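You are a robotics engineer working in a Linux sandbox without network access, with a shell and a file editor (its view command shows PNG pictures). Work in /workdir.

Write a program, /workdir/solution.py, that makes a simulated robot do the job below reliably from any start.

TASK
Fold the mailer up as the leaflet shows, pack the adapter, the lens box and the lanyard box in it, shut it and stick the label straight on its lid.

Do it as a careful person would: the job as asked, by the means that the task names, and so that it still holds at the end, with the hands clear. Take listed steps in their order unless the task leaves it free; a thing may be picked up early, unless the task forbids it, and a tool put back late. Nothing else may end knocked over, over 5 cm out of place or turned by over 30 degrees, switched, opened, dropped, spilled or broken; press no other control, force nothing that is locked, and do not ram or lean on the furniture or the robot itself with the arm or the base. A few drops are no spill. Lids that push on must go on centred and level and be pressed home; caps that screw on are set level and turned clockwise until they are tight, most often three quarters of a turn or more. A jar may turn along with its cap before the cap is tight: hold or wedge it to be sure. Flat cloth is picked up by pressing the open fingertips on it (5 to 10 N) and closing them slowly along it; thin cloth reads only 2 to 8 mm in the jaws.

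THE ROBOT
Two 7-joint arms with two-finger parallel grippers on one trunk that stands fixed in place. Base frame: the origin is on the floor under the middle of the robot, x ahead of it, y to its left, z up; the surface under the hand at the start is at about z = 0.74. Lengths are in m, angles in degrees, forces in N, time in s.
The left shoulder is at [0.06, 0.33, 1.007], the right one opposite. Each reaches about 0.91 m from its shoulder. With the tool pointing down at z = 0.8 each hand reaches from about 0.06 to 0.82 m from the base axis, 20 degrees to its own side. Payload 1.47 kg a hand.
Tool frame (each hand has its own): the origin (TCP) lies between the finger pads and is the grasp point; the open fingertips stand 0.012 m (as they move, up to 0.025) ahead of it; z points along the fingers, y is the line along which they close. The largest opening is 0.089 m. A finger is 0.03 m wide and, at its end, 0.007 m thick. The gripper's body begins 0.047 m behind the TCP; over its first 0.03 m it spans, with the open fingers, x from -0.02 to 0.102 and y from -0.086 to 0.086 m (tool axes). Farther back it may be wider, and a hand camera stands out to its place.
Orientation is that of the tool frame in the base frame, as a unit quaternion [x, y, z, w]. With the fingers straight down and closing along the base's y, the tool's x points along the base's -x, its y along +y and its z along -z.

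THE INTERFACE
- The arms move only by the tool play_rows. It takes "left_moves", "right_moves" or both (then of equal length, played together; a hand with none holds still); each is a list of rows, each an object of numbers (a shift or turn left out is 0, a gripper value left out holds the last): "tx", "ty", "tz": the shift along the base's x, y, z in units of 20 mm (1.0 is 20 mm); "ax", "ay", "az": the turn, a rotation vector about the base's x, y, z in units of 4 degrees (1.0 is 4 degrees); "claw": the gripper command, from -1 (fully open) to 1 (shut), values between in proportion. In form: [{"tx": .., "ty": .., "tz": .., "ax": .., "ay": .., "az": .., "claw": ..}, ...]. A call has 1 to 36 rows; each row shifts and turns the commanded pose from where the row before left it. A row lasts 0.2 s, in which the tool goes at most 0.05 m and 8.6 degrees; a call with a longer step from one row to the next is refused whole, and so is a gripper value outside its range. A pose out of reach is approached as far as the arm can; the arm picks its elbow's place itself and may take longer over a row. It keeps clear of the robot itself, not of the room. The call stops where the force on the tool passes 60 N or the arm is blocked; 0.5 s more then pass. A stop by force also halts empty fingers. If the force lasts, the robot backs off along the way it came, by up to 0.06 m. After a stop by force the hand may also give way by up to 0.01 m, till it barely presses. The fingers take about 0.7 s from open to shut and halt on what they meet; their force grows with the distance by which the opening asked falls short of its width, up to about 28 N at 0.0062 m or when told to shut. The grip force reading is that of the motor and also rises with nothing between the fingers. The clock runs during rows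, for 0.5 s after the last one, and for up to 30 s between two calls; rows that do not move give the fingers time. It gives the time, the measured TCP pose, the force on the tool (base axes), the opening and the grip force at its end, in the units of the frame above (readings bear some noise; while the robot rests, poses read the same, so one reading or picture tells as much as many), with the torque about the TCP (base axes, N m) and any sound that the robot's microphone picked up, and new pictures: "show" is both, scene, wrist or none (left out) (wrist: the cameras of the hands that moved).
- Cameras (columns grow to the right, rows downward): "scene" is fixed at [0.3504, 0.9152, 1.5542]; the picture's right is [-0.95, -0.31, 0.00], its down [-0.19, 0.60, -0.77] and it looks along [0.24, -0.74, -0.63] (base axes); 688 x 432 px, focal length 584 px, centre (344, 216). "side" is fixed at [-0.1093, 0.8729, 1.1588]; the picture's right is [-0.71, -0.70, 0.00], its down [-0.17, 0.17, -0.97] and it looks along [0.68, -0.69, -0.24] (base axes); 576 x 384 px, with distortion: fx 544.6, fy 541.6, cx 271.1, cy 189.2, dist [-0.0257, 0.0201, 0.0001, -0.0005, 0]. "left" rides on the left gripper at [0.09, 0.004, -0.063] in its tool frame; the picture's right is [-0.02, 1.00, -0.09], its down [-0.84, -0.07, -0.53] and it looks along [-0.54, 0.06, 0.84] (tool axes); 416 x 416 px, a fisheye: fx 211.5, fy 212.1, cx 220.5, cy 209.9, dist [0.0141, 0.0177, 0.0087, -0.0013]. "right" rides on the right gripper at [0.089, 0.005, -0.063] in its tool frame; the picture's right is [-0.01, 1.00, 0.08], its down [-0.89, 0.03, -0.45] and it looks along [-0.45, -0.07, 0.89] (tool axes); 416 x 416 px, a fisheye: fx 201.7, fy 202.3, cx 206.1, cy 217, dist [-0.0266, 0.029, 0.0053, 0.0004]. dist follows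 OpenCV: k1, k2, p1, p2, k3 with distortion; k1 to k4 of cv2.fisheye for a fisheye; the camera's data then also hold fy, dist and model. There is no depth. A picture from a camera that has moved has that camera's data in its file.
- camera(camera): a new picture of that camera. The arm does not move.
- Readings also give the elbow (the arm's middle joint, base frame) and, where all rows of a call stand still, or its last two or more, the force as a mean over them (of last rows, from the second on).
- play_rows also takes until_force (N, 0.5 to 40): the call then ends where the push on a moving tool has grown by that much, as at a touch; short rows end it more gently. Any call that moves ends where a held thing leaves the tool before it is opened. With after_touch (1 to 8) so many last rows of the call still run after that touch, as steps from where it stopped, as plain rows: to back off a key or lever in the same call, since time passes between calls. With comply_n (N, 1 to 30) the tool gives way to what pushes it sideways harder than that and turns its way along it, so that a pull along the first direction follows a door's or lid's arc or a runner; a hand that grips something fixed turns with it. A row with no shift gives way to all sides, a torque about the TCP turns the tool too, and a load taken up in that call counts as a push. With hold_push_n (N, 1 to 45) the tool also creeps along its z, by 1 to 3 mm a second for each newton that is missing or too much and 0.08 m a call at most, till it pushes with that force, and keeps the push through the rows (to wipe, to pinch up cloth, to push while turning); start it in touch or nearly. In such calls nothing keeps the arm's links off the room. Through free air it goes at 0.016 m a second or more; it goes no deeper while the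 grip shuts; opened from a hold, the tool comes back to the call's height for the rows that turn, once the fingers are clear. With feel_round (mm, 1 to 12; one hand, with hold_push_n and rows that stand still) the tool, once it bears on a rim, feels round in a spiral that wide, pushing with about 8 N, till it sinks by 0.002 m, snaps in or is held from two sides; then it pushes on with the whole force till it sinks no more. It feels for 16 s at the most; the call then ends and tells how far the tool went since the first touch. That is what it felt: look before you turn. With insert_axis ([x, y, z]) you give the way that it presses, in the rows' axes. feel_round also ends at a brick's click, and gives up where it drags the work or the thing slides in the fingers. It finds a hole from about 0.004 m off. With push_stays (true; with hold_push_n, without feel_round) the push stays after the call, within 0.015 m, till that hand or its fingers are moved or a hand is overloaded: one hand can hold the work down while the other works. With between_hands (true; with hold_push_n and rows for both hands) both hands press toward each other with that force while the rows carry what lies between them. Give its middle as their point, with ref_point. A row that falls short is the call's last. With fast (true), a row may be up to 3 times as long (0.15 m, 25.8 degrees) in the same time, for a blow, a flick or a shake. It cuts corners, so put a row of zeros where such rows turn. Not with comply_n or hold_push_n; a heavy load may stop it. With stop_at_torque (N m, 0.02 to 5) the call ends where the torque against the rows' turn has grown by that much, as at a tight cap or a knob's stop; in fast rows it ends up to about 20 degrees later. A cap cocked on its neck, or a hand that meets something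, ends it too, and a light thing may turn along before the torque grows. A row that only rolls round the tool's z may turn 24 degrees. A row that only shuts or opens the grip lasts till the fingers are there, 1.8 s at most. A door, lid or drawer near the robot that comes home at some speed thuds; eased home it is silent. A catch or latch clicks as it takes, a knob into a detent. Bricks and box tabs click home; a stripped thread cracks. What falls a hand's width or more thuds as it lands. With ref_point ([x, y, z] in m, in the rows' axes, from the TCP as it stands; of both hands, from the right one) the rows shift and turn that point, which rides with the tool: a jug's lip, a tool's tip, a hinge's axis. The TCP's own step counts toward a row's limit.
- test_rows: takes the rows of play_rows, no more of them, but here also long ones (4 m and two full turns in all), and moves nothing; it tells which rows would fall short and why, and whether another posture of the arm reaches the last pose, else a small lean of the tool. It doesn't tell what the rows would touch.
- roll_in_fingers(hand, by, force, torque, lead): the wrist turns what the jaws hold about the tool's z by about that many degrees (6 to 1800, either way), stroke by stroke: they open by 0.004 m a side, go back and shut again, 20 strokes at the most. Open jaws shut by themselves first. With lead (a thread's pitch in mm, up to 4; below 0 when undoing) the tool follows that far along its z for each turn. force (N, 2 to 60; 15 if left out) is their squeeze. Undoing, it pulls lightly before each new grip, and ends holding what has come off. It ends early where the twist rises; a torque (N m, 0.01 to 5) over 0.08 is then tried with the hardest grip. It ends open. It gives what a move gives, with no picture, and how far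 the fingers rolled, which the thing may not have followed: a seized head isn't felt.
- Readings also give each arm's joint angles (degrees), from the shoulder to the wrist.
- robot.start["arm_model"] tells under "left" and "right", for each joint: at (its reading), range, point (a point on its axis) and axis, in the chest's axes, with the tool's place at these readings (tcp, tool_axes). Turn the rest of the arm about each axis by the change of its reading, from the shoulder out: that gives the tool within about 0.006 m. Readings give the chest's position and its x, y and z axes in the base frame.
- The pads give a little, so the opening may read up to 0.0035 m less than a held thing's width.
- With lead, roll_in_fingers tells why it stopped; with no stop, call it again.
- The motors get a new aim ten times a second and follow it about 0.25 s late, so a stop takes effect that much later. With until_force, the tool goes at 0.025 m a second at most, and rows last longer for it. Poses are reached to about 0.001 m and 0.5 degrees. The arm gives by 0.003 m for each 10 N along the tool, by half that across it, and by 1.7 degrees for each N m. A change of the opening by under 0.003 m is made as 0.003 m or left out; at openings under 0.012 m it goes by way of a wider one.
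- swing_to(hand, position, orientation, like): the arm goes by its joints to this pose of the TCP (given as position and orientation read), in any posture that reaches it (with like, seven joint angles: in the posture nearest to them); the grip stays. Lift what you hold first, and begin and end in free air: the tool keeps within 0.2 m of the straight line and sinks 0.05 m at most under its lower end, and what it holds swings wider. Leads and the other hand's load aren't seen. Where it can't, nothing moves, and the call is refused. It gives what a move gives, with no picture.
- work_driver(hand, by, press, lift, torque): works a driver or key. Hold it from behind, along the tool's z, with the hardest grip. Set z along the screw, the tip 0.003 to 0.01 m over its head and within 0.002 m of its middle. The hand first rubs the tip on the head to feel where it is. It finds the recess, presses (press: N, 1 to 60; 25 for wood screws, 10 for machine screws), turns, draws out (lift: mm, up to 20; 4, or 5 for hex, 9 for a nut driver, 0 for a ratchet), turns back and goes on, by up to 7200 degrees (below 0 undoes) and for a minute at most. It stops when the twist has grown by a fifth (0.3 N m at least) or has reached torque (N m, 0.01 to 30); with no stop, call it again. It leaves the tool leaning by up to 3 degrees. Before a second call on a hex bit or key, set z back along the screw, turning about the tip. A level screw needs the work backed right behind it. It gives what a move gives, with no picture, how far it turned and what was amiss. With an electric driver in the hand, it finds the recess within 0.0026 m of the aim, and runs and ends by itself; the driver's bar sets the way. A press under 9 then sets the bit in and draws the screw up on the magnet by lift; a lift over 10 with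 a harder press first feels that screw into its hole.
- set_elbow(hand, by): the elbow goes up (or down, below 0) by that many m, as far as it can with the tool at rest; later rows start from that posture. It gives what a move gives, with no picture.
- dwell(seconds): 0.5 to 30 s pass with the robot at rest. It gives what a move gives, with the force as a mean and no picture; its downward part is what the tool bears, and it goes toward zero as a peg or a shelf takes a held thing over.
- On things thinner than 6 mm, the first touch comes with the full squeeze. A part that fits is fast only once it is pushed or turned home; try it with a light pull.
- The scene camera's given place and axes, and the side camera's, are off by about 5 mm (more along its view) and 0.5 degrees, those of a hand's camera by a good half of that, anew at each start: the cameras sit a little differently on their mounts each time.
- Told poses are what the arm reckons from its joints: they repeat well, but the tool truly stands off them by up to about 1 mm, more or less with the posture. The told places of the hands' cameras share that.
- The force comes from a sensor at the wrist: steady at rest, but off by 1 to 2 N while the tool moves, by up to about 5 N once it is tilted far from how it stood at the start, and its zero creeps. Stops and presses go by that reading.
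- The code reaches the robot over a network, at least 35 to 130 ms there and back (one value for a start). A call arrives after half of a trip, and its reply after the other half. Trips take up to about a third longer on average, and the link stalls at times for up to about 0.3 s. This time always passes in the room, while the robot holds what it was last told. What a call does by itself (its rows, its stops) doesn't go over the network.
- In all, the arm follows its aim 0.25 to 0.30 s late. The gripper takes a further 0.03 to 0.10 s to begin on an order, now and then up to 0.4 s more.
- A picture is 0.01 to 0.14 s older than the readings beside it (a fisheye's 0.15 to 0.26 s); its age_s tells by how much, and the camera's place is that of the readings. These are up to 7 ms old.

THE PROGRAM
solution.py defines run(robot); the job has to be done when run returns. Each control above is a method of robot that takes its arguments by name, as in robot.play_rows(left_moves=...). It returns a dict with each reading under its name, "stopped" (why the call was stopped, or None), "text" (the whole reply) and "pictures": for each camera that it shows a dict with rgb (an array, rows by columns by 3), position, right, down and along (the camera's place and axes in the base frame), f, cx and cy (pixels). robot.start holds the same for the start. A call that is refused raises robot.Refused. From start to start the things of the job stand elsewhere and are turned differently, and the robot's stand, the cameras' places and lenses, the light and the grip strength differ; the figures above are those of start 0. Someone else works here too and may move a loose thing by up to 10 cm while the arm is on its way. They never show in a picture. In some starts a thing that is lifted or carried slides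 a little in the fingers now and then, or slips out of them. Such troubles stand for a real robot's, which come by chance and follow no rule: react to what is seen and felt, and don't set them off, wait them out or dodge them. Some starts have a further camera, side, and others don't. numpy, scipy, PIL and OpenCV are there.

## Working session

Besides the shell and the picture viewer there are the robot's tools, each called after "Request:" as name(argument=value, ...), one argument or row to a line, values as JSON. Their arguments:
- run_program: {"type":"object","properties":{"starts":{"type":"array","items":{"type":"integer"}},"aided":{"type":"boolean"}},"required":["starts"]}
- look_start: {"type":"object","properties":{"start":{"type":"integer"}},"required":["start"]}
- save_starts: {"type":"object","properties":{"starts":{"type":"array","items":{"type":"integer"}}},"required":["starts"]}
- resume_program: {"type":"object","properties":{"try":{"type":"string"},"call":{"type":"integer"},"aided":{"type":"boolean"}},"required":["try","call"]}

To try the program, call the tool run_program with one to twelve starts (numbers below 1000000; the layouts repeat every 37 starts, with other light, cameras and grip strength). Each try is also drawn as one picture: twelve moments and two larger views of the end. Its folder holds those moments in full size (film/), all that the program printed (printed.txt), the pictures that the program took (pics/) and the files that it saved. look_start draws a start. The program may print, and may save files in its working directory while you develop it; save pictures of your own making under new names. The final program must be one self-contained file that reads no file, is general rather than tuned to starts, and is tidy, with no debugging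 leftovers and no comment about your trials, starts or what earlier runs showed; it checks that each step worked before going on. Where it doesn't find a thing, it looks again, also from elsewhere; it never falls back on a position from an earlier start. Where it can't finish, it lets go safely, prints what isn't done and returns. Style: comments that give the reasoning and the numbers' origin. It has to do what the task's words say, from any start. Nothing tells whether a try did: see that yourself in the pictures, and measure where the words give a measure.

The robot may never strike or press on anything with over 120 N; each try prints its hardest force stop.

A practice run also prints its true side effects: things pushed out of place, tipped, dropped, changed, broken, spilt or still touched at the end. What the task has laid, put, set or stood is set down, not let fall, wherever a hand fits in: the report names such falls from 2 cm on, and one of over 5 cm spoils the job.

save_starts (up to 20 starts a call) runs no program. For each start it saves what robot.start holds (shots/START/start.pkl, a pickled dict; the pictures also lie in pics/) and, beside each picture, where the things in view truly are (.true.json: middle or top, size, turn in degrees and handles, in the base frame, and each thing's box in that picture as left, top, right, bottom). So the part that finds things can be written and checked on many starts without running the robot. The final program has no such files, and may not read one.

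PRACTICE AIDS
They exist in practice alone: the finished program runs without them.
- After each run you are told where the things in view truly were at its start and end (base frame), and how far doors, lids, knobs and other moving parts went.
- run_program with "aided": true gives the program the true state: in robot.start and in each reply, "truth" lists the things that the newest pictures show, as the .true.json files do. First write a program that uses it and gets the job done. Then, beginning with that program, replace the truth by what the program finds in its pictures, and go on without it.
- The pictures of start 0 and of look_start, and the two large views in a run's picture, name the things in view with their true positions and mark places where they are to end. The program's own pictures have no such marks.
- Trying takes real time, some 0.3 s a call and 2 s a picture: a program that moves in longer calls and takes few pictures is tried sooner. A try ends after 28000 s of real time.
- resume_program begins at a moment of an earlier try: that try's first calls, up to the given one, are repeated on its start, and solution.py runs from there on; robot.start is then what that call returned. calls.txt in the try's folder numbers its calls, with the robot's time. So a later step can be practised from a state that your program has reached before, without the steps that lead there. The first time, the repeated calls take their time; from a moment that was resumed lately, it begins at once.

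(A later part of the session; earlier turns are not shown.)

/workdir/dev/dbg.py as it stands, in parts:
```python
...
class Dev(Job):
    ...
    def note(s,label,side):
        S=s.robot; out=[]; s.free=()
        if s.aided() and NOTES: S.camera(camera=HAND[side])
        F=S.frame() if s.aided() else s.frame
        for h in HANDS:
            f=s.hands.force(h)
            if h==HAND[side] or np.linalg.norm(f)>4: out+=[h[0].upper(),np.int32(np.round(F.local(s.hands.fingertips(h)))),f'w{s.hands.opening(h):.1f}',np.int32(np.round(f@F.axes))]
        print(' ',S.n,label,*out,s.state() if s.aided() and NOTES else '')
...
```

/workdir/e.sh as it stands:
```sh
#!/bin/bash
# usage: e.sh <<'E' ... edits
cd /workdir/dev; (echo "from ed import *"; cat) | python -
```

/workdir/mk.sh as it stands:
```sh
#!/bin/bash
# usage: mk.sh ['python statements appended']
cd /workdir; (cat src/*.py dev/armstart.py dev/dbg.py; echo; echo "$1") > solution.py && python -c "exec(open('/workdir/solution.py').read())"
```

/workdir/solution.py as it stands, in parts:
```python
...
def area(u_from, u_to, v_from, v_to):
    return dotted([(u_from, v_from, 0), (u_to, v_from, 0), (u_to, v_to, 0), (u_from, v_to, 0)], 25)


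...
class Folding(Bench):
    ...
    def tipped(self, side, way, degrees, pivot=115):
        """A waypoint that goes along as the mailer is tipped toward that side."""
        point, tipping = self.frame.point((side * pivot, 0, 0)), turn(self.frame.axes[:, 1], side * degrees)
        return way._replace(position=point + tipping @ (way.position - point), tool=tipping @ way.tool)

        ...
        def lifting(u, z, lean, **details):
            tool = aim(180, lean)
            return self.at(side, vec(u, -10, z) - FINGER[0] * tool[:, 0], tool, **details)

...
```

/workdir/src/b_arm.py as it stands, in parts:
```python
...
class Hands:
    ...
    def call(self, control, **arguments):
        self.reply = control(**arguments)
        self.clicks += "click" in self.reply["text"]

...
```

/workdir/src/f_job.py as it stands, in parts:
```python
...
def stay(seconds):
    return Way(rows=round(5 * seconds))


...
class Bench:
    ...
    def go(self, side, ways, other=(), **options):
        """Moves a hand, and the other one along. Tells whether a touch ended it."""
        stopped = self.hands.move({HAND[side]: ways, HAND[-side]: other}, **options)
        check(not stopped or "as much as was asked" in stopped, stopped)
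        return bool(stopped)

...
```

Request:
resume_program(
  try="098_start147",
  call=388,
  aided=true,
)

```text
start 147: the program ran to its end; ended at 904 s after 46 calls; force stops 0; side effects: none; picture: runs/099_start147/film.png
truly, at the start (base frame, m): mailer middle [0.601, 0.061, 0.742], turned -92.0 degrees; adapter middle [0.733, 0.328, 0.757], turned 128.0 degrees; mailer inside top [0.605, 0.061, 0.743], turned -92.0 degrees; lens box middle [0.645, 0.356, 0.755], turned 39.0 degrees; lanyard box middle [0.567, 0.387, 0.754], turned 100.0 degrees; label middle [0.695, -0.307, 0.816], turned -80.0 degrees; mailer left front ear middle [0.53, 0.173, 0.742], turned to -0.0 degrees (shut 90.0, open 0.0); mailer right front ear middle [0.523, -0.046, 0.742], turned to -0.0 degrees (shut 90.0, open 0.0); mailer left inner wall middle [0.607, 0.247, 0.742], turned to -0.0 degrees (shut 90.0, open 0.0); mailer left wall top middle [0.606, 0.216, 0.742], turned to -0.0 degrees (shut 90.0, open 0.0); mailer left outer wall middle [0.605, 0.184, 0.742], turned to -0.0 degrees (shut 90.0, open 0.0); mailer front wall middle [0.526, 0.063, 0.742], turned to 0.0 degrees (shut 90.0, open 0.0); mailer right wall top middle [0.596, -0.094, 0.742], turned to -0.0 degrees (shut 90.0, open 0.0); mailer right inner wall middle [0.595, -0.125, 0.742], turned to -0.0 degrees (shut 90.0, open 0.0); mailer right outer wall middle [0.597, -0.061, 0.742], turned to -0.0 degrees (shut 90.0, open 0.0); picking tray middle [0.658, 0.35, 0.745], turned 78.0 degrees
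truly, at the end (base frame, m): mailer middle [0.559, 0.052, 0.742], turned -82.0 degrees; adapter middle [0.571, 0.001, 0.756], turned 99.0 degrees; mailer inside top [0.563, 0.053, 0.743], turned -82.0 degrees; lens box middle [0.557, 0.101, 0.754], turned -82.0 degrees; lanyard box middle [0.565, 0.051, 0.752], turned -82.0 degrees; label middle [0.695, -0.307, 0.816], turned -80.0 degrees; mailer lid middle [0.56, 0.052, 0.8], turned to 88.4 degrees (shut 90.0, open 0.0); mailer tuck flap middle [0.516, 0.046, 0.775], turned to 91.1 degrees (shut 90.0, open 0.0); mailer right wall top middle [0.571, -0.037, 0.799], turned to 94.8 degrees (shut 90.0, open 0.0); mailer back wall middle [0.605, 0.059, 0.771], turned to 91.0 degrees (shut 90.0, open 0.0); mailer front wall middle [0.513, 0.046, 0.77], turned to 89.3 degrees (shut 90.0, open 0.0); mailer left wall top middle [0.547, 0.142, 0.799], turned to 94.6 degrees (shut 90.0, open 0.0); mailer right lid wing middle [0.571, -0.027, 0.779], turned to 94.3 degrees (shut 90.0, open 0.0); mailer left lid wing middle [0.549, 0.132, 0.779], turned to 93.7 degrees (shut 90.0, open 0.0); mailer right inner wall middle [0.571, -0.033, 0.771], turned to 84.5 degrees (shut 90.0, open 0.0); mailer left inner wall middle [0.547, 0.138, 0.771], turned to 84.7 degrees (shut 90.0, open 0.0)
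truly, parts that move: mailer left front ear turns from 90 (shut) to 0 (open) degrees: -0 at the start, -33.3 to 151.8 on the way, 89.4 at the end; mailer right front ear turns from 90 (shut) to 0 (open) degrees: -0 at the start, -33.3 to 152.7 on the way, 89.4 at the end; mailer left inner wall turns from 90 (shut) to 0 (open) degrees: -0 at the start, -1.5 to 108.6 on the way, 84.7 at the end; mailer left wall top turns from 90 (shut) to 0 (open) degrees: -0 at the start, -0.5 to 97.1 on the way, 94.6 at the end; mailer left outer wall turns from 90 (shut) to 0 (open) degrees: -0 at the start, -2.7 to 90.4 on the way, 89.5 at the end; mailer front wall turns from 90 (shut) to 0 (open) degrees: 0 at the start, 0 to 148.3 on the way, 89.3 at the end; mailer right wall top turns from 90 (shut) to 0 (open) degrees: -0 at the start, -0.4 to 99.1 on the way, 94.8 at the end; mailer right inner wall turns from 90 (shut) to 0 (open) degrees: -0 at the start, -0.7 to 109.9 on the way, 84.5 at the end
```

```bash
cd /workdir && tail -16 runs/099_start147/log.txt | sed 's/d\[[^]]*\]//' | cut -c1-230
```

```text
  401 down L [  3 -24  59] w46.1 [-1  1  3]  t0 lid=91 tuck=88 
  406 loc l m0.87/307 mv [-2 -4 -1]  t0  lid(76) tuck(86) 
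  410 home L [  1 -26  57] w0.0 [-1  1 12]  t0 lid=92 
  413 loc l m0.84/179 mv [-1  1  0]  t0 lid=86(86) 
  limits RJ4min=46
  416 home L [  3 -24  57] w0.0 [ 0  1 11]  t0 lid=92 
  419 loc l m0.91/187 mv [-3 -1  0]  t0 lid=88(88) 
{'left top': 94.6, 'front': 89.3, 'right top': 94.8, 'right inner': 84.5, 'right outer': 89.5, 'back': 91.0, 'right wing': 94.3, 'lid': 88.5, 'left wing': 93.7, 'tuck': 91.1}
  422 home L [  2 -24  57] w0.0 [ 0  1 12]  t0  
  425 loc l m0.95/188 mv [-2 -1  0]  t0 lid=88(88) 
{'left inner': 84.7, 'left top': 94.6, 'front': 89.3, 'right top': 94.8, 'right inner': 84.5, 'back': 91.0, 'right wing': 94.3, 'lid': 88.5, 'left wing': 93.7, 'tuck': 91.1}
  428 home L [  1 -24  57] w0.0 [-1  0 19]  t0  
  431 loc l m0.94/189 mv [-1 -2  0]  t0 lid=88(88) 
{'left inner': 84.7, 'left top': 94.6, 'front': 89.3, 'right top': 94.8, 'right inner': 84.5, 'back': 91.0, 'right wing': 94.3, 'lid': 88.4, 'left wing': 93.7, 'tuck': 91.1}
  434 loc l m0.93/192 mv [0 0 0]  t0 lid=88(88) 
DONE 904.4 222.18
```

```bash
cd /workdir && ./e.sh <<'E'
sub('f','''        self.go(-1, [stay(4)]); self.note('home', -1)
''','''        self.hands.call(self.robot.dwell, seconds=20)  # so long the hinge takes to set
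''')
E
cd dev && sed 's/^    out\[s\]=.*/    W=(BOX_WORK[0],np.vstack([BOX_WORK[1],area(285,320,-45,25)]),BOX_WORK[2]); c=np.argmin(P.work_cost(W)+P.distance(F)\/40); C=P.frame(c,0); r=P.room(P.tall,area(285,320,-45,25))\n    if b!=c or r.flat[b]<10: print(s,np.int32(B.origin[:2]),B.yaw,rooms(BOX_WORK,b),int(r.flat[b]),"->",np.int32(C.origin[:2]),C.yaw,rooms(BOX_WORK,c),int(r.flat[c]))/; /^pickle.dump/d' poses.py > poses2.py && python poses2.py 2>&1 | tail -40
```

```text
0 [555   0] -90.0 [81, 21, 18] 6 -> [555  15] -90.0 [66, 36, 18] 15
1 'picking tray'
2 'picking tray'
4 [510   0] -90.0 [65, 21, 27] 6 -> [510  15] -90.0 [52, 36, 30] 18
5 'picking tray'
8 'picking tray'
9 'picking tray'
10 'picking tray'
15 [510 210] -82.5 [51, 6, 39] -17 -> [480 210] -82.5 [48, 6, 12] 3
16 [525 -60] -90.0 [40, 27, 21] -12 -> [525 -45] -97.5 [29, 30, 27] 24
19 [540   0] -90.0 [99, 33, 27] 3 -> [540  15] -90.0 [114, 48, 25] 13
20 [585  15] -90.0 [46, 12, 27] 6 -> [570  15] -90.0 [57, 12, 12] 18
22 'picking tray'
24 'picking tray'
27 [555 -60] -82.5 [15, 9, 27] -18 -> [540 -45] -90.0 [6, 18, 9] 17
29 [510 -15] -82.5 [67, 18, 21] -12 -> [510   0] -90.0 [56, 21, 27] 33
30 'picking tray'
31 [510 135] -82.5 [20, 13, 84] -18 -> [465 105] -105.0 [33, 8, 24] 78
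32 'picking tray'
33 'picking tray'
34 [525 105] -90.0 [75, 9, 27] 4 -> [510 105] -90.0 [75, 9, 12] 18
35 'picking tray'
```

```bash
cd /workdir/dev && sed -i 's/285,320/285,305/g' poses2.py && python poses2.py 2>&1 | grep -v picking; cd ..; for d in runs/09[58]_start*; do awk '/^## /{p=($2==6)} p&&/ under /' $d/log.txt | sed 's/.* R \[/[/; s/ d\[.*//; s/  */ /g' | awk -v d=${d##*start} '{printf "%s %s; ", d, $0}'; done | sed 's/ w0.0//g'
```

```text
15 [510 210] -82.5 [51, 6, 39] -6 -> [495 210] -82.5 [51, 6, 25] 4
16 [525 -60] -90.0 [40, 27, 21] 6 -> [525 -45] -97.5 [29, 30, 27] 36
20 [585  15] -90.0 [46, 12, 27] 9 -> [570  15] -90.0 [57, 12, 12] 24
27 [555 -60] -82.5 [15, 9, 27] -10 -> [555 -45] -90.0 [4, 18, 24] 12
29 [510 -15] -82.5 [67, 18, 21] -3 -> [510   0] -90.0 [56, 21, 27] 36
31 [510 135] -82.5 [20, 13, 84] -4 -> [465 105] -105.0 [33, 8, 24] 78
34 [525 105] -90.0 [75, 9, 27] 6 -> [525 105] -90.0 [75, 9, 27] 6
18 [194 -9 50] [0 0 0]; 19 [194 -12 50] [0 0 1]; 20 [195 -12 49] [0 0 0]; 21 [194 -8 49] [0 0 0]; 23 [193 -11 50] [0 0 0]; 26 [195 -12 50] [0 0 0]; 27 [196 -13 50] [0 1 3]; 27 [195 -10 50] [0 1 3]; 28 [195 -10 51] [ 1 -1 -1]; 43 [193 -12 50] [2 1 0]; 45 [193 -9 50] [ 0 0 -1]; 46 [198 -10 53] [ 6 -1 8]; 50 [193 -13 50] [1 1 0]; 118 [193 -8 50] [ 0 -1 -1]; 14 [194 -10 49] [ 0 -2 -2]; 140 [193 -9 49] [0 0 0]; 146 [199 -8 53] [ 6 -1 7]; 147 [193 -9 51] [0 0 0]; 15 [195 -11 50] [ 0 -1 -1]; 38 [194 -10 50] [1 0 1]; 47 [195 -5 53] [ 6 -1 10]; 50 [194 -9 50] [1 1 0]; 7 [194 -13 49] [0 1 0]; 
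```

```bash
cd /workdir/dev && sed -i 's/285,305/285,298/g' poses2.py && python poses2.py 2>&1 | grep -v picking; cd ..; ./e.sh <<'E'
sub('e','''np.vstack([area(-250, 285, -115, 115), area(-130, 200, 115, 170)]),''','''np.vstack([area(-250, 285, -115, 115), area(285, 298, -45, 25), area(-130, 200, 115, 170)]),''')
sub('f','''        """Tipping the mailer lifts the side wall, so that a finger gets under it."""''','''        """Tipping the mailer lifts the side wall, so that a finger gets under it.
        Any lower or flatter, the back of the hand would meet the feeder."""''',
'''lifting(245, 120, 53)], [self.tipped(-side, grip._replace(rows=5), 17)])''','''lifting(245, 120, 50)], [self.tipped(-side, grip._replace(rows=5), 18)])''',
'''[lifting(225, 85, 53, rows=2), lifting(180, 62, 53, rows=3)]''','''[lifting(225, 88, 50, rows=2), lifting(180, 65, 50, rows=4)]''',
'''lifting(172, 62, 53, rows=5)''','''lifting(172, 65, 50, rows=5)''')
E
./final.sh; cat final.sh; wc -l solution.py
```

```text
15 [510 210] -82.5 [51, 6, 39] 6 -> [510 210] -82.5 [51, 6, 39] 6
27 [555 -60] -82.5 [15, 9, 27] -4 -> [555 -60] -90.0 [18, 6, 21] 8
29 [510 -15] -82.5 [67, 18, 21] 9 -> [510   0] -90.0 [56, 21, 27] 40
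31 [510 135] -82.5 [20, 13, 84] 6 -> [495 135] -82.5 [15, 13, 69] 12
1972:                print(f"Trying to {name}: {trouble}.")
1986:    print("Not done: " + "; ".join(name for name, _ in steps) if steps else "The mailer is packed, shut and labelled.")
#!/bin/bash
# builds the final solution.py: no notes, no debugging prints
cd /workdir; cat src/*.py | sed -E 's/; self\.note\(.*\)$//' | grep -vE '^ +print\("(ears|rolled|wing|in box|pitch|label|dbg)"' > solution.py
python -c "exec(open('/workdir/solution.py').read())"; grep -n "note(\|print(" solution.py; python -m pyflakes solution.py 2>/dev/null; awk 'length>120{print FILENAME": "FNR" long "length}' solution.py
1986 solution.py
```

```bash
cd /workdir && ./mk.sh
```

```text
(no output)
```

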